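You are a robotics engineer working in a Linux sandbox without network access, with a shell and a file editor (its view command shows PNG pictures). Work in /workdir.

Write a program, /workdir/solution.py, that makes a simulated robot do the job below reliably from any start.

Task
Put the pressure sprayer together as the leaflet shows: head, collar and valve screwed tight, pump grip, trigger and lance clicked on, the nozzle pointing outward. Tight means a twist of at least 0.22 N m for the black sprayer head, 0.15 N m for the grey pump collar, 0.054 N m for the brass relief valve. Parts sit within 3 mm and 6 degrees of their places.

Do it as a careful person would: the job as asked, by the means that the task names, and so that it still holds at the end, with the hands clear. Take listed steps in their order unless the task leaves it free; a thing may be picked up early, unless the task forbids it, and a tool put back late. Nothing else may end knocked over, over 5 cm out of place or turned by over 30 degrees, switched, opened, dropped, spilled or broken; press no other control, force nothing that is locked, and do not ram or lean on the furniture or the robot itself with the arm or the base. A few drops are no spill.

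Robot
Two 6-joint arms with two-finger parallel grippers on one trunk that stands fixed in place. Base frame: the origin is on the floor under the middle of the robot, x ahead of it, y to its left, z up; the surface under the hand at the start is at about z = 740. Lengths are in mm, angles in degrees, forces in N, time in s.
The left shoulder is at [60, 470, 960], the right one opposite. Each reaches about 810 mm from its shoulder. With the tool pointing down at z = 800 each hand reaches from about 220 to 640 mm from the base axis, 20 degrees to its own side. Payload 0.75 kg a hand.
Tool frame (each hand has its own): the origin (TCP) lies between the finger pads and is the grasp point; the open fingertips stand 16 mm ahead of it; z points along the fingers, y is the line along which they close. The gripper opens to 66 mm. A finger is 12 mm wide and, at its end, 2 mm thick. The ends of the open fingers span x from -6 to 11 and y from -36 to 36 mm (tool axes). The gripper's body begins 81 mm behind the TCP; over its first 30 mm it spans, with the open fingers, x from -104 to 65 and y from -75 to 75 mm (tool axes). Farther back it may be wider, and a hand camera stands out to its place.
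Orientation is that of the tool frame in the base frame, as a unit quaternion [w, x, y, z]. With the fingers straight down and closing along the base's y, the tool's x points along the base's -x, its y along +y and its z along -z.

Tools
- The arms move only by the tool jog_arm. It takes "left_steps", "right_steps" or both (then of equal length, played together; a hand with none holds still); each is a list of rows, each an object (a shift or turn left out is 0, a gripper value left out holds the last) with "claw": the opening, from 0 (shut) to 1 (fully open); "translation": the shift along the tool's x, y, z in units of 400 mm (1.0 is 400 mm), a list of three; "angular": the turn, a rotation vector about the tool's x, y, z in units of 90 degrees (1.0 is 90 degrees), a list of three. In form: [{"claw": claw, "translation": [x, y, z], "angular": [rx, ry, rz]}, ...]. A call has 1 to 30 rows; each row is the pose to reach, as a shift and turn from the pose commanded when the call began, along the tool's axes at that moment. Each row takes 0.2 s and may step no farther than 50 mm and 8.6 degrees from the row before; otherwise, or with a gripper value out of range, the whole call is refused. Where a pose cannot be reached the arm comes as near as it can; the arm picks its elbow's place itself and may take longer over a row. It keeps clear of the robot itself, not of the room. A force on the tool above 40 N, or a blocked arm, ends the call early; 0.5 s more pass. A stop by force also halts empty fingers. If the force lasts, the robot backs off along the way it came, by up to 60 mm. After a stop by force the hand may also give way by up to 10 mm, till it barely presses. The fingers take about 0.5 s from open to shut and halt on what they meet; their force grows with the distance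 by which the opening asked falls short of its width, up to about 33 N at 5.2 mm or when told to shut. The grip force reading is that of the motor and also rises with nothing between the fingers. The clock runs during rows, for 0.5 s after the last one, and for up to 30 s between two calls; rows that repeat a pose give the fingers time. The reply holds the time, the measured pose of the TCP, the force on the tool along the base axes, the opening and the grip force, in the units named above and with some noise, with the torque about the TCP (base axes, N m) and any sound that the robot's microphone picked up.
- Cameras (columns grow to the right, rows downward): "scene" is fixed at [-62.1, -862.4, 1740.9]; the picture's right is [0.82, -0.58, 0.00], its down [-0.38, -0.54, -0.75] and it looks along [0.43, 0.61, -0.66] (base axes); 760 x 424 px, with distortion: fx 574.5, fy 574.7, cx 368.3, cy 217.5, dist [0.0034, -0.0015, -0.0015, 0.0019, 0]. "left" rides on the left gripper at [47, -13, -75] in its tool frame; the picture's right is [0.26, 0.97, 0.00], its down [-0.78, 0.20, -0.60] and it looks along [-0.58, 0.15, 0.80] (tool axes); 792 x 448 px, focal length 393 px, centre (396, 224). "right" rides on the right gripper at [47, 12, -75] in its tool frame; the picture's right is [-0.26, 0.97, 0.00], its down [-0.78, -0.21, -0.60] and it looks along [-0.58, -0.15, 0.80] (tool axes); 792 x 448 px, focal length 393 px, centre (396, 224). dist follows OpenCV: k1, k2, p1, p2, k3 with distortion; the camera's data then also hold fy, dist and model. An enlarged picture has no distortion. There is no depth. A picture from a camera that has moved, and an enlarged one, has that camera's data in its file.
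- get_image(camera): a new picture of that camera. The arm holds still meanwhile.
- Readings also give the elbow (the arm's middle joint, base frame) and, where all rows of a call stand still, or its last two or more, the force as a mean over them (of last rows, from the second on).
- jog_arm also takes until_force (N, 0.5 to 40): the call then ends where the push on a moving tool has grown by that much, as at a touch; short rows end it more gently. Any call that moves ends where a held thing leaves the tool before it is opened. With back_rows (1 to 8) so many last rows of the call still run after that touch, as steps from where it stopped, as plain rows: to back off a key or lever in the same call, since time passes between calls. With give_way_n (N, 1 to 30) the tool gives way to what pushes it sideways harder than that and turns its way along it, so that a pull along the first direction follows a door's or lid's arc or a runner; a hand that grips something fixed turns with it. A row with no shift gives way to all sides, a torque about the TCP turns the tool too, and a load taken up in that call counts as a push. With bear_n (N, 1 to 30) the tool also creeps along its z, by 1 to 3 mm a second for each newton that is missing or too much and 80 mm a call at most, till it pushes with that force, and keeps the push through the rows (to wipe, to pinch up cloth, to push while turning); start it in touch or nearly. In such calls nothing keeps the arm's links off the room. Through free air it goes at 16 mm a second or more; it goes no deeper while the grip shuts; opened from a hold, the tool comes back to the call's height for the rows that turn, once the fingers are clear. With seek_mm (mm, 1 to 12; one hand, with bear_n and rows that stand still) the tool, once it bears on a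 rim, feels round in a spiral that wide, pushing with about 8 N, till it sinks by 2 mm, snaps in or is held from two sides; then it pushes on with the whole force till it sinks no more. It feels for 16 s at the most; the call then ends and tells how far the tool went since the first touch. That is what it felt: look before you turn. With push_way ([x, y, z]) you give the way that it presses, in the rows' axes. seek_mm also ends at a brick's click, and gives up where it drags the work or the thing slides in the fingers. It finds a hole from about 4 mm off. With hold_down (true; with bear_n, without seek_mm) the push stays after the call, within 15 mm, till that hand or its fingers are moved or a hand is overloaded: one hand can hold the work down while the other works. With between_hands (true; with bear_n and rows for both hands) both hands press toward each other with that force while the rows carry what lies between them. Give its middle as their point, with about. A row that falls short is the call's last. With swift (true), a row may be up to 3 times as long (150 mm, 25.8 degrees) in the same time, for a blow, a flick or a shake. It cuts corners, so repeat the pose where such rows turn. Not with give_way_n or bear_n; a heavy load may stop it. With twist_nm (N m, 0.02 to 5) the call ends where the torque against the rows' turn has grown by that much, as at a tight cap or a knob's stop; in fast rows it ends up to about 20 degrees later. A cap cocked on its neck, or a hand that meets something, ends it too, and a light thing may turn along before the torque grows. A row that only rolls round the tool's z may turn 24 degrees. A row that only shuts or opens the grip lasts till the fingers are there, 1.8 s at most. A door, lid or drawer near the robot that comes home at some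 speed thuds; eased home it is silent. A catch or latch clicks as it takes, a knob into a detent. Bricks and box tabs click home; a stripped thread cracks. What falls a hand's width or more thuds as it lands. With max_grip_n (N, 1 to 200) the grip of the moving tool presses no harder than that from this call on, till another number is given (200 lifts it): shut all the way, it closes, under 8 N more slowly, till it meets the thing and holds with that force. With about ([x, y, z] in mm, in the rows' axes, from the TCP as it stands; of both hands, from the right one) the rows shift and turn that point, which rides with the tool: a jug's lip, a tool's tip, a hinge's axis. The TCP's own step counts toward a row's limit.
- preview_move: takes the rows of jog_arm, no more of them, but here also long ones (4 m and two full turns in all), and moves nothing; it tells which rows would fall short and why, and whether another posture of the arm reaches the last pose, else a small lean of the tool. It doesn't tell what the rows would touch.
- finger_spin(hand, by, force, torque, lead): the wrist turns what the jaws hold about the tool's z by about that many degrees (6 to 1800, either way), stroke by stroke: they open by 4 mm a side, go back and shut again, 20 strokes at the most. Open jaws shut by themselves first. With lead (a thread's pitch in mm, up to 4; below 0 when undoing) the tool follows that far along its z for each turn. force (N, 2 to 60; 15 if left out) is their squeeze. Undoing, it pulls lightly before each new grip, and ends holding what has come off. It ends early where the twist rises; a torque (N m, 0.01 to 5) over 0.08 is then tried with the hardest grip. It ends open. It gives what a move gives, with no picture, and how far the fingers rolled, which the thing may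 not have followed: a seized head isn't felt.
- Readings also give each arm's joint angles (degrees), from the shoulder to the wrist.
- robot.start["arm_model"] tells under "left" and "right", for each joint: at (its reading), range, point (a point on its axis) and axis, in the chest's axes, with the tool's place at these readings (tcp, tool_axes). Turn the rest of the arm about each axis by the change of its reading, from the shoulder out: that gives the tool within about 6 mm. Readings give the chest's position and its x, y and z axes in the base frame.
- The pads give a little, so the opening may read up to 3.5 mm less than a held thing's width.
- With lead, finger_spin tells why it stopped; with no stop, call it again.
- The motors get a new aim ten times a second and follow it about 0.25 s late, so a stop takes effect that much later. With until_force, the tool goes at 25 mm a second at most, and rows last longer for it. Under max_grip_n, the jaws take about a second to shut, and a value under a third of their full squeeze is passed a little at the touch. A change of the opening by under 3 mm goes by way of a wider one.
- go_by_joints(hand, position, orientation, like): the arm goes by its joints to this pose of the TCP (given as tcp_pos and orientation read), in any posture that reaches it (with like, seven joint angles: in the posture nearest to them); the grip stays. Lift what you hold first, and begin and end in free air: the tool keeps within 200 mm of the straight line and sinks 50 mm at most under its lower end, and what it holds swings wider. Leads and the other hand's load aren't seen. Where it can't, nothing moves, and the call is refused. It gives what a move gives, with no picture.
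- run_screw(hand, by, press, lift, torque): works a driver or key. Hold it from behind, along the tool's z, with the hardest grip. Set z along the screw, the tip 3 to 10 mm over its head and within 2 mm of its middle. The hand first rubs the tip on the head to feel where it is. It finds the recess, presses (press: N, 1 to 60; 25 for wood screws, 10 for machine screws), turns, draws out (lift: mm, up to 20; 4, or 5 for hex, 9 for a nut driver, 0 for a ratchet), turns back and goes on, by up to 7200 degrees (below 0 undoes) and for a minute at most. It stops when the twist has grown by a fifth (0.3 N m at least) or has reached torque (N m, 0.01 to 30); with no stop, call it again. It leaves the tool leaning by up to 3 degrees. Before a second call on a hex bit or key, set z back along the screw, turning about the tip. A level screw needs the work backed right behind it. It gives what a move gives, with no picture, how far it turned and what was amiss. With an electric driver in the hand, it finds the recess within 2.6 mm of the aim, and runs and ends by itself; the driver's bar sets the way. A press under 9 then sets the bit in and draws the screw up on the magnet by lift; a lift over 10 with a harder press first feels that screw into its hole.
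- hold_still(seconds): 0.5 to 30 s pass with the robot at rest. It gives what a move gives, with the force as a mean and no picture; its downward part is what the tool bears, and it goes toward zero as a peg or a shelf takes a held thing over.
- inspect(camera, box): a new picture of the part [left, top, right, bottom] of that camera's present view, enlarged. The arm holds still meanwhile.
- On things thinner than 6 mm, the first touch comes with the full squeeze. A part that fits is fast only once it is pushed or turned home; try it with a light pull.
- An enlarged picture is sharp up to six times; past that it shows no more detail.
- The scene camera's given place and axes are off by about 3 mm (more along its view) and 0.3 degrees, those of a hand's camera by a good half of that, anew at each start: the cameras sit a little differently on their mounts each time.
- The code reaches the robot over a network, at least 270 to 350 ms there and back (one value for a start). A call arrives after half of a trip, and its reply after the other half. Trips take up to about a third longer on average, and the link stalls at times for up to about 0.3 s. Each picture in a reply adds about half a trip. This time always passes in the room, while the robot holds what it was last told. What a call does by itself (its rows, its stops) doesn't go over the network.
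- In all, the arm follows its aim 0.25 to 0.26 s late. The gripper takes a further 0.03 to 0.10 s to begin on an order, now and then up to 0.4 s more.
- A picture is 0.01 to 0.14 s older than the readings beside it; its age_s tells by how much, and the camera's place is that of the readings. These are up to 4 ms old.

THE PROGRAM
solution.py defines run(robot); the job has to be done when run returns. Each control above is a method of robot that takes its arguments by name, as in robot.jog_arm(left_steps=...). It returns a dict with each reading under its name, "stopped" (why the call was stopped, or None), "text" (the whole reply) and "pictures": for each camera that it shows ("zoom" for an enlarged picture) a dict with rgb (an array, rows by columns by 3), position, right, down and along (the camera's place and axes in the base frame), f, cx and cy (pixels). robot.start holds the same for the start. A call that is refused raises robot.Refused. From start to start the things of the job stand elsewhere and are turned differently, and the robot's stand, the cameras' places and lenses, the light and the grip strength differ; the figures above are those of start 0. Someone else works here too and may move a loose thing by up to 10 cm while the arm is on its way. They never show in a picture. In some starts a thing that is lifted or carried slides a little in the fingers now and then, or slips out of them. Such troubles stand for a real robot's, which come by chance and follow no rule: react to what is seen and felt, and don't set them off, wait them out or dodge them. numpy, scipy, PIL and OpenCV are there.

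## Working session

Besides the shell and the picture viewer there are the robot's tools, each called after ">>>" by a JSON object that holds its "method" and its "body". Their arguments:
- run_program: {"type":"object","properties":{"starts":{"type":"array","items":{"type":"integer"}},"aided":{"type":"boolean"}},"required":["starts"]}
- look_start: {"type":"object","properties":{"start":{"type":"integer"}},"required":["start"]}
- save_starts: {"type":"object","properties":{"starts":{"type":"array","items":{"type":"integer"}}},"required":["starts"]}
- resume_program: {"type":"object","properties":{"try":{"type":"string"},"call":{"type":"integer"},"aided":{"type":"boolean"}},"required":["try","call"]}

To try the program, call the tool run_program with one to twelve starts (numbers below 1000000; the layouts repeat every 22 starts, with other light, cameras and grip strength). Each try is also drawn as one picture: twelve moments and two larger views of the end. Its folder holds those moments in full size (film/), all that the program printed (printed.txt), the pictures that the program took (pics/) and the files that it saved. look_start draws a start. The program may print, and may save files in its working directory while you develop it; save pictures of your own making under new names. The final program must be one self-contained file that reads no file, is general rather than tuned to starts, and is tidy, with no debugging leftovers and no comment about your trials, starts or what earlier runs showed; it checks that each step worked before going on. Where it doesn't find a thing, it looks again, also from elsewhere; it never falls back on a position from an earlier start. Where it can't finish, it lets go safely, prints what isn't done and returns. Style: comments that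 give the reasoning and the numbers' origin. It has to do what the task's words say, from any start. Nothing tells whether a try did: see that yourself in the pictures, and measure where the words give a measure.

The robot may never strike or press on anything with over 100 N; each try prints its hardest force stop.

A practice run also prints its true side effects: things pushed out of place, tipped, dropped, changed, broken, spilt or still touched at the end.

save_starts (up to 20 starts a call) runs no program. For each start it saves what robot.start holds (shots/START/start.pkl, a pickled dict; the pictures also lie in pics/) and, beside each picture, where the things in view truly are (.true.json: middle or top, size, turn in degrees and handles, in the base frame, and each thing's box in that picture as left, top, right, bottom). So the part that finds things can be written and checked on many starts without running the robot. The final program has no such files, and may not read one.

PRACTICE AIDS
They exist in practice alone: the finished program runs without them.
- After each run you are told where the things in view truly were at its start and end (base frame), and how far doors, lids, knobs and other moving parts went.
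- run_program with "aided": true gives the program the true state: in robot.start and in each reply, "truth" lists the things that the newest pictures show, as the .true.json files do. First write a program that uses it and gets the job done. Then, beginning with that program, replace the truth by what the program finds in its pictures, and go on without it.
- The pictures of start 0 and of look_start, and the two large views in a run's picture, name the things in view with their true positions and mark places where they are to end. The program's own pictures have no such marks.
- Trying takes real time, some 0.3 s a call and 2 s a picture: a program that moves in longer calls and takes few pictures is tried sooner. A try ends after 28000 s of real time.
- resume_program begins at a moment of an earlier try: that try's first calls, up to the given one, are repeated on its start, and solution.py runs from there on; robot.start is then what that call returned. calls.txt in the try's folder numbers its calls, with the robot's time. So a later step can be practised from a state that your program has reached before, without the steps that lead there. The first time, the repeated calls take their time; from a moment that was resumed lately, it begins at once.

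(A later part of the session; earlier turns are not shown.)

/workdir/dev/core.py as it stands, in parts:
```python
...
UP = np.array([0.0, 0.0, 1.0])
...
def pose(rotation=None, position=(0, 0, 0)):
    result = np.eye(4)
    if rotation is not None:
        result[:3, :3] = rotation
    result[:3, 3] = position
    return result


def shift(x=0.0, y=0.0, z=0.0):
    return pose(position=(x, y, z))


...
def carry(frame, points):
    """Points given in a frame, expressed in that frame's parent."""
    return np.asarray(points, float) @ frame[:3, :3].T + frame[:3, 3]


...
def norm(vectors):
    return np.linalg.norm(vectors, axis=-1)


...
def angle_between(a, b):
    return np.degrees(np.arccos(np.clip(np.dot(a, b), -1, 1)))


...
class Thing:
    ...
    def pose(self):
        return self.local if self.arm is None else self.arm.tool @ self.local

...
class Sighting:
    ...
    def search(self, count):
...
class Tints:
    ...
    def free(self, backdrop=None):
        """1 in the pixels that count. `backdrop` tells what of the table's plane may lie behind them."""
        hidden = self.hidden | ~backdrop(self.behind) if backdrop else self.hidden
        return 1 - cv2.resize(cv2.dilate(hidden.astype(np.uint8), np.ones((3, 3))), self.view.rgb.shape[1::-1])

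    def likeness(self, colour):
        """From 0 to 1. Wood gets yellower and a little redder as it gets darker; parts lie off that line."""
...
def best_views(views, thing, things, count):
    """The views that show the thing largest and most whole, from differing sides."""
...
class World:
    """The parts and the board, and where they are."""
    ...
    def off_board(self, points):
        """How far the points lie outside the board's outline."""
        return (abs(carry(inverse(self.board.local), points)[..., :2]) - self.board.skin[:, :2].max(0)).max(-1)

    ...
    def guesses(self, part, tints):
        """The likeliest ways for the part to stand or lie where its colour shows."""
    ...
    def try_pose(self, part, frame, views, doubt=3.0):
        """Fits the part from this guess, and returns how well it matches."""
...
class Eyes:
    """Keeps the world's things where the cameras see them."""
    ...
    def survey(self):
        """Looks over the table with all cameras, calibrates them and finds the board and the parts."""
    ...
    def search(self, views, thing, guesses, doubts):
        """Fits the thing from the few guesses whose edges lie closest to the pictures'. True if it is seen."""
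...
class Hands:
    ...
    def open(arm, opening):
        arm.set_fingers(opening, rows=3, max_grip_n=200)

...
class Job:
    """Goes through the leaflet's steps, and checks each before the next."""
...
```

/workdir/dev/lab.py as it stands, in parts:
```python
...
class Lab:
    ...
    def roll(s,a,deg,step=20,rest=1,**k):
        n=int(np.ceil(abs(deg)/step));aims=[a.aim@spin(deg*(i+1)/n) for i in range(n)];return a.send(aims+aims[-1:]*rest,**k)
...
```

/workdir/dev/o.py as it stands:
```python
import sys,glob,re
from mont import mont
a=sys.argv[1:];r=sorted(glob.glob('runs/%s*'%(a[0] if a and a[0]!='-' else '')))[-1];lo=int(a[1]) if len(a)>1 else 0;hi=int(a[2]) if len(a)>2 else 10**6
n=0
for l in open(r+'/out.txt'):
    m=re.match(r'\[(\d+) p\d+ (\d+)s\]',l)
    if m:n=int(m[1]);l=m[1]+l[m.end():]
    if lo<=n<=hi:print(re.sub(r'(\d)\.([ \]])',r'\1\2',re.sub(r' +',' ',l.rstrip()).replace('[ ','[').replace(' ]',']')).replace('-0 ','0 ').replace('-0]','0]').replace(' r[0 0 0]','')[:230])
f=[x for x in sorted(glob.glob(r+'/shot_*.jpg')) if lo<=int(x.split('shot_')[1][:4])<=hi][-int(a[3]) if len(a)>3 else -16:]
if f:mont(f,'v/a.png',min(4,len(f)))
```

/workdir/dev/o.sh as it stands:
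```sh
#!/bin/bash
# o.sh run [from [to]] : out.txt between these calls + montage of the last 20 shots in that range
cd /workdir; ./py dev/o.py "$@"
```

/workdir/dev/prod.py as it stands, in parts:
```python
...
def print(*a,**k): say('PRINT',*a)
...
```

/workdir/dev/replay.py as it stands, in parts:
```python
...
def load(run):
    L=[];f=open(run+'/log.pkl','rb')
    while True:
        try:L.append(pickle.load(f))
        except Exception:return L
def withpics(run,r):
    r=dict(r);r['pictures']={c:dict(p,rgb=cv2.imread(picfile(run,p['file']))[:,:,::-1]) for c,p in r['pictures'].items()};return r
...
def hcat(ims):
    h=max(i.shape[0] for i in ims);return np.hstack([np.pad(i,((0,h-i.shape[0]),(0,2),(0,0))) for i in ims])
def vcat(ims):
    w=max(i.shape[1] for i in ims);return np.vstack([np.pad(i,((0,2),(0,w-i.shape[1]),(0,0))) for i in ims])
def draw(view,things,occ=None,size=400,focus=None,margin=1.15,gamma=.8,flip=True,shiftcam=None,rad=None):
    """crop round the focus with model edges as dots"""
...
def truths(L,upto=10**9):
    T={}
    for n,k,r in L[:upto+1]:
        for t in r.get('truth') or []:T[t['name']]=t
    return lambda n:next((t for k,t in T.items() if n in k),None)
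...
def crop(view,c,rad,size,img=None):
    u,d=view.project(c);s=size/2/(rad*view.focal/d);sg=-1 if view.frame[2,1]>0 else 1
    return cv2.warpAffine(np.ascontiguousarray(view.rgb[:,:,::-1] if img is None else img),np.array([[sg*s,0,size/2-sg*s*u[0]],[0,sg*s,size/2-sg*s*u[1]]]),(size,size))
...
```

View /workdir/v/a.png

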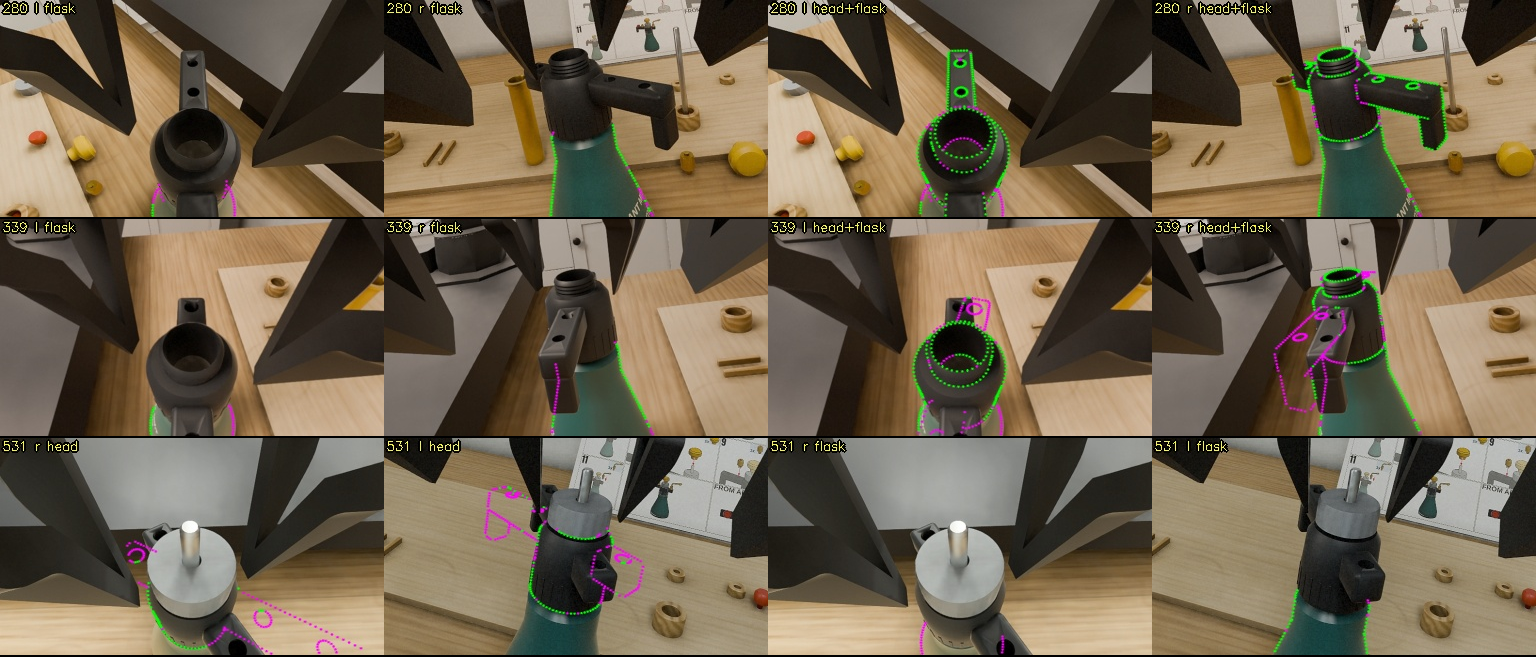

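```bash
cd /workdir && dev/o.sh 037_start61 583 660 8 | cut -c1-170 | head -70; cat dev/fake.py
```

```text
583 < jog_arm right hand out of reach, approached as far as the arm can: row 25 (row 25: the arm would meet the robot's body; short by 8.0 mm and 4.0 degrees)
585 .fit() -> [valve] valve q0.77 d[-0.2 0.2 -0.1] r[-0.1 0.2 0] r
591 .fit() -> [valve] valve q0.73 d[-0.1 0.1 0.4] r[0 0.1 0] r
601 grasp -> plan(r c2.0 h16 pitch45 roll0 yaw45) w14.7 q[58 46 90 -75 28 104]
602 hold_over(R)
603 .fit() -> [valve] valve q0.73 d[-0.2 0.2 0.1] r[0.2 -1 0] r
607 < jog_arm right hand out of reach, approached as far as the arm can: row 12 (row 12: the arm would meet the robot's body; short by 4.0 mm and 0.0 degrees)
607 .travel(R) -> cpu6
608 .watch(L 220 20 [valve]) -> az-53 el23 d222
610 ..fit() -> [head] head q0.62 d[0.1 0 0] r[0 0 1] lr
610 .locate([L,R]) -> [327.9 86.6 739.9] y-49 true [329.0, 88.0, 815.0] y-126 t0 true [317.0, 102.0, 907.0] y-49 t0
611 .fit() -> [valve] valve q0.67 d[0.2 0.1 -0.2] r[0 1.3 0] r
611 enter(R 182 head)
614 ..fit() -> [valve,head] valve q0.78 d[0 -0.1 0] r[-0.1 -0.6 0] head q0.68 d[-0.8 -0.2 -0.8] r[0 0 -0.1] rl
614 .measure(R 182 head) -> rel[-46.7 39.8 32.3] tilt6.9
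623 .settle(R tries=25) -> miss[-0.3 -0.4 0] 0.7deg
629 ..fit() -> [valve,head] valve q0.76 d[-0.1 -0.1 0] r[0.4 1.1 0] head q0.58 d[-5.2 1.4 2.8] r[0 0 1.1] rl
629 .measure(R 182 head) -> rel[0.4 -0.2 -5.4] tilt1.4
629 lower(R 4) -> off[0.4 0.2 3.5] tilt1.4 yaw45
629 release(R)
630 < jog_arm stopped in row 9 (right hand): the force on the tool passed its limit at 40 N (the readings are from after the stop); the commanded pose is now the measured
630 !! release(R) Trouble the right arm was stopped in row 9 (right hand): the force on the tool passed its limit at 40 N (the readings are from after the stop); the comm
630 PRINT valve: the right arm was stopped in row 9 (right hand): the force on the tool passed its limit at 40 N (the readings are from after the stop); the commanded pos
630 recover(valve regrasp=False)
631 < hold_still stops so far: 1, the hardest at 40 N
632 < jog_arm stops so far: 1, the hardest at 40 N
633 < jog_arm stops so far: 1, the hardest at 40 N
634 < go_by_joints stops so far: 1, the hardest at 40 N
635 < jog_arm stops so far: 1, the hardest at 40 N
636 < jog_arm stops so far: 1, the hardest at 40 N
637 < go_by_joints stops so far: 1, the hardest at 40 N
637 hold_over(R)
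638 .fit() -> [valve] valve q0.74 d[0.4 0.1 -0.4] r[-3.2 9.8 0] r
639 < jog_arm stops so far: 1, the hardest at 40 N
640 < jog_arm stops so far: 1, the hardest at 40 N
641 < jog_arm stops so far: 1, the hardest at 40 N
641 .watch(L 220 20 [valve]) -> az-83 el23 d223
643 ..fit() -> head q0.11 d[0.8 -2.3 0.9] r[0 0 3.5] lr
643 ..fit() -> flask q0.22 d[1 -5 0.1] lr
643 ..seek(flask)
644 < jog_arm stops so far: 1, the hardest at 40 N
644 ...watch(L 300 55) -> az-153 el56 d304
646 < jog_arm stops so far: 1, the hardest at 40 N
646 ...watch(L 300 55) -> az-80 el47 d424
648 ...find(flask) -> 0.19 cpu5
649 < jog_arm stops so far: 1, the hardest at 40 N
649 ...watch(L 300 55) -> az-77 el56 d303
651 < jog_arm stops so far: 1, the hardest at 40 N
651 ...watch(L 300 55) -> az-152 el56 d303
653 ...find(flask) -> 0.22 cpu7
654 < jog_arm stops so far: 1, the hardest at 40 N
654 ...watch(L 300 55) -> az-110 el46 d304
656 < jog_arm stops so far: 1, the hardest at 40 N
656 ...watch(L 300 55) -> az-125 el47 d301
658 ...find(flask) -> 0.18 cpu7
659 < jog_arm stops so far: 1, the hardest at 40 N
659 ...watch(L 300 55) -> az-78 el55 d293
"""kinematic stand-in: checks planning over layouts without vision or contact"""
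import sys,os,json,pickle
os.makedirs('/tmp/fake%s'%sys.argv[1],exist_ok=True);os.chdir('/tmp/fake%s'%sys.argv[1])
exec(compile(''.join(open('/workdir/dev/'+f).read() for f in('core.py','hook.py','prod.py')),'/workdir/solution.py','exec'))
SHOTS=False
class Robot:
    class Refused(Exception):pass
    def __init__(s,start):s.start=start;s.r={k:v for k,v in start.items() if k not in('pictures','truth')};s.job=None;s.t=0;s.n=0
    def _set(s,arm,aim,opening):
        q=arm.solve(aim)+SAG-s.lag(arm,arm.solve(aim));T=arm.chain(q)[2];sg=[-1,1,1,-1,1,-1] if arm.side=='left' else 1
        s.r=dict(s.r,**{arm.side+'_tcp_pos':T[:3,3],arm.side+'_orientation':np.roll(Rotation.from_matrix(T[:3,:3]).as_quat(),1),arm.side+'_joint angles':list(np.insert(np.degrees(q)*sg,2,0)),arm.side+'_grip_width':opening if opening else (s.r[arm.side+'_grip_width']-6 if s.was.get(arm.side) else s.r[arm.side+'_grip_width'])})
        s.was[arm.side]=opening
    was={};at={}
    def lag(s,arm,a):
        q=s.at[arm.side]=np.clip(s.at.get(arm.side,a),a-STICTION,a+STICTION);return a-q
    def _reply(s,dt):s.t+=dt+.9;_st['t']=s.t;_st['n']+=1;return dict(s.r,text='',stopped=None)
    def jog_arm(s,**k):
        for arm in s.job.rig.arms.values():
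            for row in k.get(arm.side+'_steps',[]):s._set(arm,arm.aim@twist_pose(np.r_[np.array(row['angular'])*np.pi/2,np.array(row['translation'])*400]),row['claw']*66);s.t+=.2
        return s._reply(0)
    def go_by_joints(s,hand,position,orientation,like):
        arm=s.job.rig.arms[hand];s._set(arm,pose(Rotation.from_quat(np.roll(orientation,-1)).as_matrix(),position),arm.opening);return s._reply(1)
    def hold_still(s,seconds):return s._reply(seconds)
def layout(job,n):
    T={}
    for f in glob.glob('/workdir/shots/%d/pics/*.true.json'%n):
        for t in json.load(open(f))['things']:T[t['name'].split()[-1].replace('tube','strainer')]=t
    W=job.world;k=next(k for k in('seal','rod') if k in T);W.board.local=shift(*(T[k]['centre'][:2]-HOLDERS[k][:2,3]),749)
    for f in W.fixtures.values():f.local=W.board.local
    for p in W.parts.values():
        if p.name in HOLDERS:p.local=W.board.local@HOLDERS[p.name]
        elif p.name in T:t=T[p.name];p.local=shift(*t['centre'])@spin(t['yaw'])@pose(turn_x(np.radians(t['tilt'] if t['tilt']>45 else 0)))@shift(*-p.middle);p.local=shift(z=W.ground(p.centre,5)-carry(p.local,p.skin)[:,2].min())@p.local
    for p in W.parts.values():
        if p.local is None:p.local=shift(*job.hands.free_spots(p,np.array([500,0,740]))[0]);say('hidden',p.name)
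def make(n):
    R=Robot(pickle.load(open('/workdir/shots/%d/start.pkl'%n,'rb')));R.at={};R.was={};job=R.job=Job(R);layout(job,n)
    for arm in job.rig.arms.values():arm.go(arm.joints_for(mirrored(arm,*PARKED)))
    return job
Eyes.views=lambda s,arms,*a:[None];Eyes.fit=lambda s,v,d:list(d);Sprayer.find_handle=lambda s,v:None;Eyes.confirm=lambda s,p:True
def _look(s,p,arms):
    st=STEPS[p.name];p.local=s.place(p,st.seat+st.rest*(p.name in THREADS))@spin(heading(s.offset(p)[:3,0]));return True
Sprayer.look_at=_look
_strokes=Screwer.strokes
def _s(s,angle,count=1):_strokes(s,angle,count);s.part.local=shift(z=-min(s.sprayer.offset(s.part)[2,3],angle*count/360*s.thread.lead))@s.part.local
Screwer.strokes=_s
_tight=Screwer.tighten
def _t(s):
    _tight(s);s.part.local=shift(z=-s.sprayer.offset(s.part)[2,3])@s.part.local
    if s.part.name=='collar':s.sprayer.turn(np.random.uniform(0,360))
    return 1.
Screwer.tighten=_t
_click=Job.click
def _c(s,arm,n):s.lower(arm,0);s.clicked.add(arm.load)
Job.click=_c
if __name__=='__main__':
  for n in map(int,sys.argv[2:]):
    say('LAYOUT',n);np.random.seed(n);job=make(n);res=[];t0=time.process_time();print=lambda *a:(res.append(a[0]),say('PRINT',*a))
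    try:
        for p in job.world.parts.values():_do(job,p)
    except Lost as e:res.append(str(e))
    except Exception:res.append(traceback.format_exc())
    builtins.print(n,'t%.0f cpu%.0f'%(_st['t'],time.process_time()-t0),job.sprayer.frame()[:2,3].round(),list(dict.fromkeys(res)),flush=True)
```

View /workdir/v/a.png

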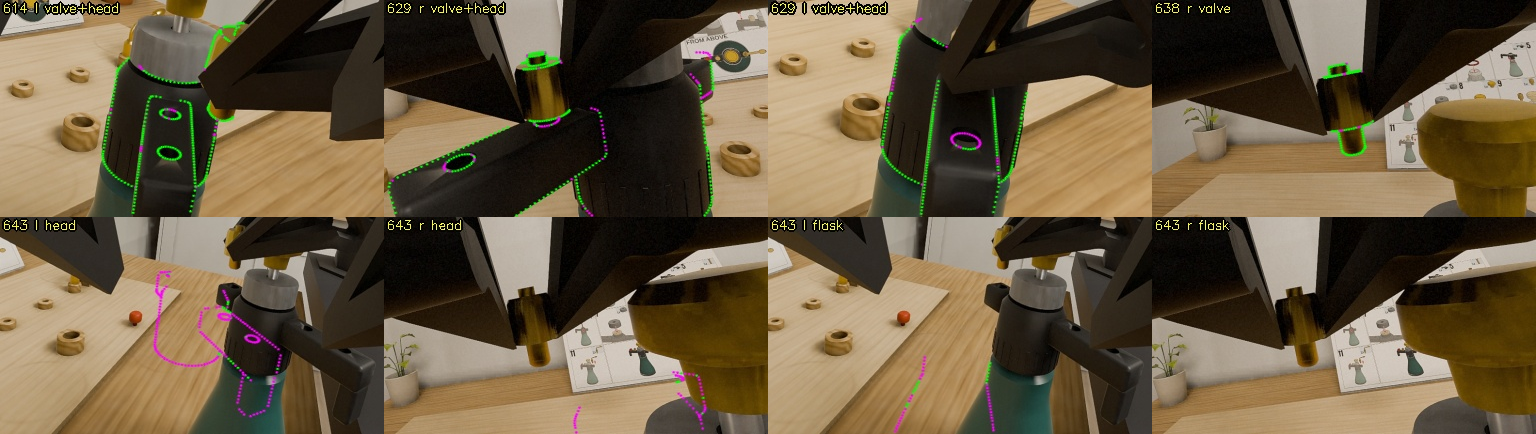

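```bash
cd /workdir
cat src/40_camera.py | sed -n 1,110p; sed -n 80,100p dev/replay.py
```

```text
# --------------------------------------------------------------------------------------
# Cameras and their calibration
# --------------------------------------------------------------------------------------

def camera_frame(picture):
    axes = np.c_[picture["right"], picture["down"], picture["along"]]
    return pose(Rotation.from_matrix(axes).as_matrix(), picture["position"])


class View:
    """A picture without distortion, the true pose of its camera and where the hands were."""

    def __init__(self, rig, camera, picture):
        self.camera, self.rgb = camera, np.ascontiguousarray(picture["rgb"], np.uint8)
        self.focal, self.centre = picture["f"], np.array([picture["cx"], picture["cy"]]) - 0.5
        if "dist" in picture:
            lens, ideal = (np.array([[self.focal, 0, self.centre[0]], [0, fy, self.centre[1]], [0, 0, 1]])
                           for fy in (picture["fy"], self.focal))
            self.rgb = cv2.undistort(self.rgb, lens, np.array(picture["dist"], float), None, ideal)
        self.given = camera_frame(picture)
        self.joints = {side: arm.picture_joints(picture) if side == camera else arm.joints
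                       for side, arm in rig.arms.items()}
        self.widths = {side: arm.width for side, arm in rig.arms.items()}
        self.place(rig)

    def place(self, rig):
        self.frame = rig.camera_pose(self, rig.errors_of(self.camera))
        self.tools = {side: arm.tool_at(self.joints[side]) for side, arm in rig.arms.items()}
        self.robot = Union(*[(arm.fingers if side == self.camera else arm.body)(self.joints[side], self.widths[side])
                             for side, arm in rig.arms.items()])

    def project(self, points):
        """Pixels and depths of points in the base frame."""
        local = (np.asarray(points, float) - self.frame[:3, 3]) @ self.frame[:3, :3]
        depth = np.maximum(local[..., 2], 1e-3)
        return local[..., :2] / depth[..., None] * self.focal + self.centre, depth

    def rays(self, pixels):
        flat = (np.atleast_2d(pixels) - self.centre) / self.focal
        return unit(np.c_[flat, np.ones(len(flat))]) @ self.frame[:3, :3].T

    def shows(self, pixels, border=0):
        size = np.array(self.rgb.shape[1::-1]) - 1
        return np.all((pixels >= border) & (pixels <= size - border), axis=-1)

    def sample(self, points, grain):
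        """The colours at these points, smoothed to about `grain` mm."""
        pixels, depth = self.project(points)
        pixels = np.clip(pixels, 0, np.array(self.rgb.shape[1::-1]) - 1).reshape(len(points), -1, 2)
        blur = 0.6 * max(1.0, grain * self.focal / np.median(depth))
        low = np.maximum(pixels.min(axis=(0, 1)) - 3 * blur - 1, 0).astype(int)
        high = (pixels.max(axis=(0, 1)) + 3 * blur + 2).astype(int)
        patch = cv2.GaussianBlur(self.rgb[low[1]:high[1], low[0]:high[0]].astype(np.float32), (0, 0), blur)
        return cv2.remap(patch, (pixels - low).astype(np.float32), None, cv2.INTER_LINEAR).reshape(points.shape)


class Rig:
    """Both arms and the three cameras, in one common frame."""

    def __init__(self, robot):
        self.link = Link(robot)
        self.arms = {side: Arm(self.link, side) for side in SIDES}
        self.scene_errors = np.zeros(6)
        self.first = {name: View(self, name, picture) for name, picture in robot.start["pictures"].items()}

    def other(self, arm):
        return self.arms["left" if arm.side == "right" else "right"]

    def errors_of(self, camera):
        return self.scene_errors if camera == "scene" else self.arms[camera].errors

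    def camera_pose(self, view, errors):
        if view.camera == "scene":
            return view.given @ twist_pose(errors)
        return self.arms[view.camera].camera_at(view.joints[view.camera], errors)

    def look(self, camera):
        return View(self, camera, self.link.call("get_image", camera=camera)["pictures"][camera])

    def zoom(self, camera, points, margin=10.0):
        """An enlarged picture of the points with `margin` mm round them; None if out of sight."""
        whole = self.first[camera]
        if camera != "scene":
            whole.joints[camera] = self.arms[camera].joints
        whole.place(self)
        pixels, depth = whole.project(np.atleast_2d(points))
        inside = whole.shows(pixels)
        if not inside.any():
            return None
        pixels, pad = pixels[inside], (margin * whole.focal / depth[inside])[:, None]
        low, high = (pixels - pad).min(0), (pixels + pad).max(0)
        size = np.array(whole.rgb.shape[1::-1])
        half = size / 2 * np.clip(((high - low) / size).max(), 1 / 6, 1)    # sharp up to six times
        middle = np.clip((low + high) / 2, half, size - half)
        box = [int(round(edge)) for edge in np.r_[middle - half, middle + half]]
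        return View(self, camera, self.link.call("inspect", camera=camera, box=box)["pictures"]["zoom"])


def find_features(view):
    """SIFT points on wood grain and print. The robot is dark and moves, so dark areas are left out."""
    grey = cv2.cvtColor(view.rgb, cv2.COLOR_RGB2GRAY)
    dark = (grey < 0.5 * np.percentile(grey, 75)).astype(np.uint8)
    dark = cv2.dilate(cv2.erode(dark, np.ones((13, 13))), np.ones((29, 29)))
    points, traits = cv2.SIFT_create(1500, contrastThreshold=0.008, edgeThreshold=15).detectAndCompute(grey, 1 - dark)
    if len(points) < 2:
        return np.zeros((2, 2)), np.zeros((2, 128), np.float32)
    # OpenCV's SIFT reports its points a quarter of a pixel too far right and down.
    return np.array([p.pt for p in points]) - 0.25, np.sqrt(traits / traits.sum(1, keepdims=True))


    S=pickle.load(open('runs/%s/cp_%s.pkl'%(run,label),'rb'));rig=Rig(Fake(pickle.load(open(S['start'],'rb'))));W=World()
    for c,e in S['err'].items():rig.errors_of(c)[:]=e
    for t in [*W.parts.values(),*W.fixtures.values()]:t.local=S['things'][t.name]
    for s,a in rig.arms.items():
        l=S['arms'][s][3]
        if l:W.parts[l].arm=a
    L=load('runs/'+run);return rig,W,views_of('runs/'+run,L,rig)
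def side(v,t,xr,yr,s=14,step=2):
    F=t.pose_in(v);ez=F[:3,2];ex=unit(np.cross(ez,v.frame[:3,3]-F[:3,3]));return rectify(v,F[:3,3],ex,ez,xr,yr,s,step)
```

```bash
cd /workdir && cat > dev/t_survey.py <<'E'
from replay import *
import json
class Again:
    class Refused(Exception):pass
    def __init__(s,run):s.run=run;s.L=load(run);s.n=0;s.start=withpics(run,s.L[0][2])
    def __getattr__(s,name):
        def f(**k):
            s.n+=1;assert s.L[s.n][0]==name,(s.n,name,s.L[s.n][0]);return withpics(s.run,s.L[s.n][2])
        return f
def resurvey(run):
    R=Again(run);job=Job(R);Q={};keep={};f=World.find
    def g(s,p,t):keep['tints']=t;Q[p.name]=f(s,p,t);return Q[p.name]
    World.find=g;sk=Eyes.seek;Eyes.seek=lambda *a:None
    job.eyes.survey();World.find=f;Eyes.seek=sk
    return R,job,Q,keep['tints']
if __name__=='__main__':
  for run in sys.argv[1:]:
    R,job,Q,tints=resurvey(run);T=truths(R.L,R.n)
    print(run[5:],' '.join('%s %.2f%s'%(n[:4],Q[n],'' if p.local is not None and T(n) and norm(p.centre-T(n)['centre'])<5 else '!MISS' if p.local is None else '!%.0f'%norm(p.centre-T(n)['centre']) if T(n) else '?') for n,p in job.world.parts.items()),flush=True)
E
cat > /tmp/a.py <<'E'
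from t_survey import *
R,job,Q,tints=resurvey('runs/037_start46');W=job.world;T=truths(R.L,R.n);p=W.parts['strainer'];print(Q,T('strainer'))
for g in W.guesses(p,tints):print(carry(g,p.middle),g[2,2].round(2))
t=T('strainer');F=shift(*t['centre'])@shift(*-p.middle);V=[x.view for x in tints]
print(W.try_pose(p,F,V),p.centre)
B=best_views(V,p,W.things,6)
cv2.imwrite('v/m.png',vcat([hcat([draw(v,[p],W.things,250) for v in B]),hcat([crop(v,p.centre,p.radius*1.15,250,np.dstack([(255*x.likeness('pale')*x.free(W.on_table)).astype(np.uint8),(255*x.likeness('pale')).astype(np.uint8),(100*x.free()).astype(np.uint8)])) for v in B for x in tints if x.view is v])]))
E
./py /tmp/a.py
```

```text
{'rod': np.float64(0.6209412299418193), 'lance': np.float64(0.470465618950023), 'seal': np.float64(0.6926132733769657), 'flask': np.float64(0.6295329663612413), 'head': np.float64(0.6206906872587798), 'barrel': np.float64(0.594056351340743), 'strainer': np.float64(0.15332284388973158), 'collar': np.float64(0.5803827886544646), 'grip': np.float64(0.4676568209583079), 'valve': np.float64(0.5007867678247269), 'trigger': np.float64(0.6999303387960133)} {'name': 'white strainer tube', 'centre': [461.0, 357.0, 797.0], 'size': [42.0, 42.0, 96.0], 'yaw': 133.0, 'tilt': 0, 'foot_top_z': [749.0, 845.0]}
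[468.   351.41 797.  ] 1.0
[466.36 342.95 797.  ] 1.0
[468.   351.41 797.  ] -1.0
[466.36 342.95 797.  ] -1.0
0.49243451724949644 [465.59 353.29 797.42]
```

View /workdir/v/m.png

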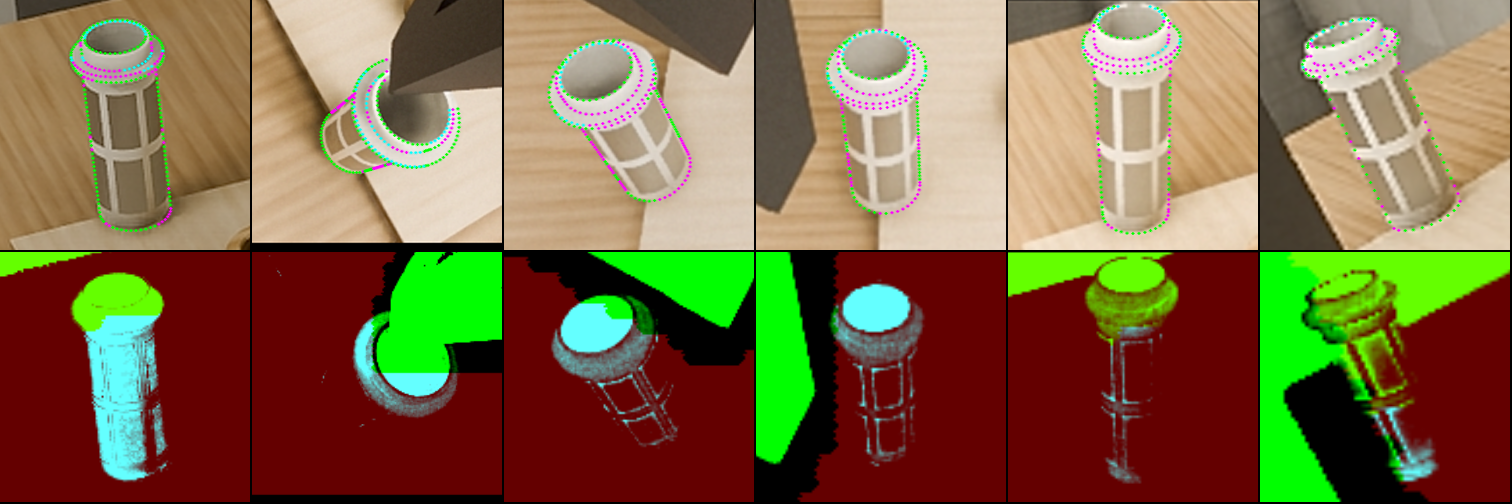

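```bash
cd /workdir && cat > /tmp/a.py <<'E'
from t_survey import *
R,job,Q,tints=resurvey('runs/037_start46');W=job.world;T=truths(R.L,R.n);p=W.parts['strainer']
for n,x in W.parts.items():
    if x.local is not None:print(n,T(n)['centre'],x.centre-T(n)['centre'])
V=[x.view for x in tints]
for g in W.guesses(p,tints):print(W.try_pose(p,g,V),p.centre,angle_between(p.pose[:3,2],UP),W.off_board(carry(g,p.skin)).max())
E
./py /tmp/a.py; sed -n 110,240p src/40_camera.py
```

```text
flask [469.0, -71.0, 824.0] [ 2.19 -4.47 -0.29]
seal [470.0, 170.0, 759.0] [ 3.26 -4.09  0.13]
head [637.0, -30.0, 780.0] [ 2.9  -4.65 -1.26]
barrel [675.0, 143.0, 808.0] [ 3.22 -5.09 -0.25]
rod [470.0, -190.0, 820.0] [ 1.43 -4.37 -0.92]
collar [544.0, -200.0, 758.0] [ 1.36 -4.6  -0.55]
grip [493.0, -331.0, 764.0] [ 0.74 -4.62 -0.9 ]
valve [377.0, -14.0, 752.0] [ 2.38 -3.34  2.32]
trigger [516.0, -407.0, 760.0] [-0.12 -4.55  0.31]
lance [580.0, -385.0, 789.0] [ 0.34 -5.48 -1.29]
0.48031300737913474 [465.65 353.3  797.36] 0.29480712533913556 16.716562701290457
0.4800069373337175 [465.61 353.17 797.38] 0.3156008771396299 8.248878572660715
0.3162838799719083 [465.89 354.36 795.76] 177.36499038791922 16.71709183067196
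0.33334363565234965 [464.99 351.74 797.69] 178.5382841170209 8.24940770204222

def track_features(views):
    """Lists of (view index, pixel), one for each spot that several views show."""
    features = [find_features(view) for view in views]
    leader = {}

    def root(key):
        while leader.setdefault(key, key) != key:
            key = leader[key]
        return key

    for i, j in itertools.combinations(range(len(views)), 2):
        if views[i].camera == views[j].camera == "scene":
            continue
        likeness = features[i][1] @ features[j][1].T
        rows, best = np.arange(len(likeness)), likeness.argmax(1)
        mutual = likeness.max(0)[best] == likeness[rows, best]
        gap = 1 - likeness[rows, best]
        likeness[rows, best] = 0
        mine = np.flatnonzero(mutual & (gap < 0.6 * (1 - likeness.max(1))))     # Lowe's ratio, squared
        if len(mine) < 12:
            continue
        flat = [(features[k][0][index] - views[k].centre) / views[k].focal
                for k, index in ((i, mine), (j, best[mine]))]
        agree = cv2.findEssentialMat(*flat, np.eye(3), cv2.USAC_MAGSAC, 0.999, 1 / 400)[1]
        if agree is not None and agree.sum() >= 10:
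            for index in mine[agree[:, 0] > 0]:
                leader[root((i, index))] = root((j, best[index]))
    tracks = {}
    for i, index in list(leader):
        tracks.setdefault(root((i, index)), []).append((i, features[i][0][index]))
    return [track for track in tracks.values() if len({i for i, _ in track}) == len(track)]


def cross_matrix(vectors):
    return np.cross(np.eye(3), vectors[:, None, :])


def calibrate(rig, views):
    """Bundle adjustment: finds the arms' and cameras' errors that make all pictures agree.

    Returns the number of sightings that fit, for each camera, and the spots that were seen.
    """
    points, sightings = [], []
    for track in track_features(views):
        origins = np.array([views[i].frame[:3, 3] for i, _ in track])
        rays = np.vstack([views[i].rays(pixel) for i, pixel in track])
        point, crossing = nearest_point(origins, rays)
        # Raw readings may be 6 degrees and more off, so only gross mismatches go out here.
        if crossing > 0.03 and -100 < point[2] - TABLE_Z < 350 and norm(unit(point - origins) - rays).max() < 0.2:
            sightings += [(i, len(points), *pixel) for i, pixel in track]
            points.append(point)
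    if len(points) < 50:
        return dict.fromkeys(rig.first, 0), np.zeros((0, 3))
    points, sightings = np.array(points), np.array(sightings)
    in_view, of_point = sightings[:, :2].T.astype(int)
    seen = ((sightings[:, 2:] - np.array([view.centre for view in views])[in_view])
            / np.array([view.focal for view in views])[in_view, None])
    # How far each error is expected to go, from the task's figures.
    arm_spread = np.r_[np.radians([1, 1, 1, 4, 4, 4]), spread(0.2, 1.7), spread(0.4, 2.0)]
    prior = np.r_[arm_spread, arm_spread, spread(0.3, np.array([3, 3, 6]))] ** -2.0
    columns = {"left": slice(0, 18), "right": slice(18, 36), "scene": slice(36, 42)}
    noise = 0.5 / 393       # half a pixel of a hand camera
    for tolerance in np.r_[np.geomspace(60, 1.5, 14), [1.5] * 4]:
        frames, slopes = np.array([view.frame for view in views]), np.zeros((len(views), 6, 42))
        for view, slope in zip(views, slopes):
            errors, back = rig.errors_of(view.camera), inverse(view.frame)
            slope[:, columns[view.camera]] = np.transpose(
                [pose_twist(back @ rig.camera_pose(view, errors + nudge)) / 1e-5
                 for nudge in 1e-5 * np.eye(len(errors))])
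        axes = frames[in_view, :3, :3]
        local = np.einsum("ni,nij->nj", points[of_point] - frames[in_view, :3, 3], axes)
        miss = (local[:, :2] / local[:, 2:] - seen) / noise
        weight = 1 / np.sqrt(1 + (norm(miss) / tolerance) ** 2)
        lens = np.zeros((len(local), 2, 3))
        lens[:, 0, 0] = lens[:, 1, 1] = 1
        lens[:, :, 2] = -local[:, :2] / local[:, 2:]
        lens *= (weight / local[:, 2] / noise)[:, None, None]
        by_point = lens @ axes.transpose(0, 2, 1)
        by_error = np.concatenate([lens @ cross_matrix(local), -lens], 2) @ slopes[in_view]
        # Normal equations with the points eliminated; the last column is the right-hand side.
        rest = np.concatenate([by_error, (miss * weight[:, None])[:, :, None]], 2)
        own, mixed = np.tile(1e-4 * np.eye(3), (len(points), 1, 1)), np.zeros((len(points), 3, 43))
        np.add.at(own, of_point, by_point.transpose(0, 2, 1) @ by_point)
        np.add.at(mixed, of_point, by_point.transpose(0, 2, 1) @ rest)
        solved = np.linalg.solve(own, mixed)
        rest = rest.reshape(-1, 43)
        reduced = rest.T @ rest - mixed.reshape(-1, 43).T @ solved.reshape(-1, 43)
        now = np.concatenate([rig.errors_of(camera) for camera in columns])
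        step = -np.linalg.solve(reduced[:42, :42] + np.diag(prior), reduced[:42, 42] + prior * now)
        points -= solved @ np.r_[step, 1]
        for camera, part in columns.items():
            rig.errors_of(camera)[:] += step[part]
        for view in views:
            view.place(rig)
    fits = norm(miss) < 2
    cameras = np.array([view.camera for view in views])[in_view]
    return {camera: fits[cameras == camera].sum() for camera in columns}, points[np.bincount(of_point, fits) >= 2]


def level(rig, views, points, heights):
    """Turns and lifts the common frame so that most of these points come to their known heights."""
    middle, over = np.median(points, axis=0), points[:, 2] - heights
    terms, plane = np.c_[points[:, :2] - middle[:2], np.ones(len(points))], np.r_[0, 0, np.median(over)]
    for tolerance in np.geomspace(8, 0.7, 20):
        weight = 1 / (1 + ((over - terms @ plane) / tolerance) ** 2)
        plane = np.linalg.lstsq(terms * weight[:, None], over * weight, rcond=None)[0]
    change = pose(swing(unit(np.r_[-plane[:2], 1]), UP), middle) @ shift(*-middle) @ shift(z=-plane[2])
    for arm in rig.arms.values():
        arm.errors[12:] = pose_twist(shift(*-arm.shoulder) @ change @ arm.foot(arm.errors) @ shift(*arm.shoulder))
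    given = rig.first["scene"].given
    rig.scene_errors[:] = pose_twist(inverse(given) @ change @ given @ twist_pose(rig.scene_errors))
    for view in views:
        view.place(rig)


# Where the left hand goes to look over the table (the right one mirrors it): x, y, z, azimuth,
# pitch and roll. The poses exercise every joint, and stay 70 mm above the tallest part.
SURVEY = [(330, 480, 1050, 0, 95, 0), (500, 430, 990, -40, 100, 0), (470, 330, 1040, -30, 62, -10),
          (520, 150, 980, -35, 58, -15), (430, 200, 985, -30, 95, 80), (330, 230, 1060, -10, 85, 10),
          (330, 40, 1040, -15, 70, 0), (330, 40, 975, -55, 92, -110), (380, 90, 990, -50, 92, 30),
          (270, 200, 1000, -65, 62, -15), (240, 330, 1080, -30, 82, -10)]
PARKED = (300, 600, 1060, 20, 90, 0)
SCENE_DETAILS = [(800, -150, 860), (520, 250, 750), (520, -250, 750)]   # the leaflet and the table's halves


def mirrored(arm, x, y, z, azimuth, pitch, roll):
    mirror = np.sign(arm.shoulder[1])
    return pose(tool_axes(azimuth * mirror, pitch, roll * mirror), (x, y * mirror, z))
```

```bash
cd /workdir && cat > dev/e.py <<'E'
import sys,glob,re
for r in sorted(sum([glob.glob('runs/%s*'%a) for a in sys.argv[1:]],[])):
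    out=[];part=None
    for l in open(r+'/out.txt'):
        if 'CHECKPOINT' in l:part=l.split()[4];out.append(' '+part[:4]+':')
        if m:=re.search(r'grasp -> plan\((.) c\S+ h\d+ pitch(-?\d+) roll(\d)',l):out.append(m[1]+m[2]+("'" if m[3]=='1' else ''))
        if re.search(r'\] enter\(',l):out.append('|')
        if m:=re.search(r'measure\(.*rel\[\s*(\S+)\s+(\S+)\s+([-\d.]+)',l):out.append('o' if float(m[3])<-2 else '.')
        if 'PRINT' in l and 'together' not in l:out.append('!')
        if m:=re.search(r'DONE \w+ (\d+)s',l):out.append(m[1])
    print(r[5:],''.join(out))
E
./py dev/e.py 036 037; dev/o.sh 037_start50 $(grep "CHECKPOINT rod" runs/037_start50/out.txt | awk '{print $7+8, $7+45}') 12 | cut -c1-170 | head -30
```

```text
036_start23  flas:l60'73 stra:l90|.o58 seal:l90..!l90..151 head:l80|.o|...o324 barr:l60'|.o71 rod:r60|.o65 coll:l80|.o|...o285 grip:r70|.o70 valv:r70|.o341 trig:r50|.o54 lanc:r80!!!!!!!
037_start44  flas:l60'70 stra:!!r-0'|.o222 seal:l90..o..!l90..o.190 head:l80|.o|.o229 barr:l50|.o64 rod:r60|.o71 coll:r50|.o|...o208 grip:r70|.o65 valv:r70|.o!!!!!!!
037_start46 !
037_start50  flas:l6072 stra:l70|.o58 seal:l80...85 head:l70|.o|.o238 barr:l60|.o64 rod:r60'|.o!!!!!!!
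037_start52  flas:r60'66 stra:l60|.o65 seal:l90...60 head:l70|.o|.o260 barr:l50|.o57 rod:r60|.o59 coll:r70|.o|...o!275 grip:l45|.o62 valv:r70|.o!!889 trig:r80|.o54 lanc:r70|.o59
037_start53  flas:l60'!l60'142 stra:r70'|.o66 seal:l70'...80 head:l80|.o|.o!285 barr:l60|.o62 rod:r60|.o80 coll:r70|...o|....oo268 grip:r70|...o84 valv:r50|...o425 trig:r40|...o112 lanc:r70!!!!!!!
037_start61  flas:l60'62 stra:l30'|.o74 seal:l90...65 head:l70|.o|.o!379 barr:l60'|.o65 rod:r50|.o59 coll:r60|.o|...o195 grip:r40|.o63 valv:r45|.o!!
339 grasp -> plan(r c0.8 h133 pitch60 roll180 yaw-195) w6.5 q[31 52 45 31 90 76]
340 hold_over(R)
341 .fit() -> rod q0.41 d[0.1 0.1 -0.2] r[-0.4 0.3 0] r
341 .search(rod) -> True rod q0.47 d[0.1 0.1 -0.1] r[-0.4 0.5 0] r
344 .watch(L 220 20 [rod]) -> az-68 el22 d224
346 ..fit() -> [head] head q0.76 d[0.2 0 -0.4] lr
346 .locate([L,R]) -> [289.3 -84.1 739.7] y-155 true [291.0, -85.0, 815.0] y-63 t0 true [307.0, -78.0, 907.0] y-155 t0
348 .fit() -> [rod] rod q0.57 d[-0.1 -2.8 -0.7] r[-2.6 -1.3 0] rl
348 enter(R 201 barrel)
351 ..fit() -> [rod,barrel] rod q0.69 d[0.9 -0.4 -0.9] r[0.1 0.4 0] barrel q0.75 d[-0.4 -0.4 0.1] rl
351 .measure(R 201 barrel) -> rel[0.3 -1.4 4] tilt0.6
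353 .settle(R tries=25) -> miss[0.3 0.7 0.4] 0.8deg
359 ..fit() -> [rod,barrel] rod q0.72 d[0.1 0 -0.1] r[0.1 -0.3 0] barrel q0.68 d[-0.2 -0.3 0.4] rl
359 .measure(R 201 barrel) -> rel[0.4 0.2 -3.5] tilt0.9
360 lower(R 4) -> off[-5 -5 110.7] tilt2.8 yaw165
360 release(R)
363 < jog_arm heard: thud
365 .search(rod) -> False rod q0.38 d[2.1 0.5 -0.1] r[0.6 1 0] lr
365 look_at(rod [L,R]) -> False off[-3 -4.4 110.9] tilt2.6 yaw165 true [304.0, -225.0, 747.0] y8 t93
365 PRINT rod: the rod is not seen in its place
365 recover(rod regrasp=False)
372 .is_on_sprayer(rod)
373 ..watch(L 260 ignore=[rod]) -> az-67 el23 d260
```

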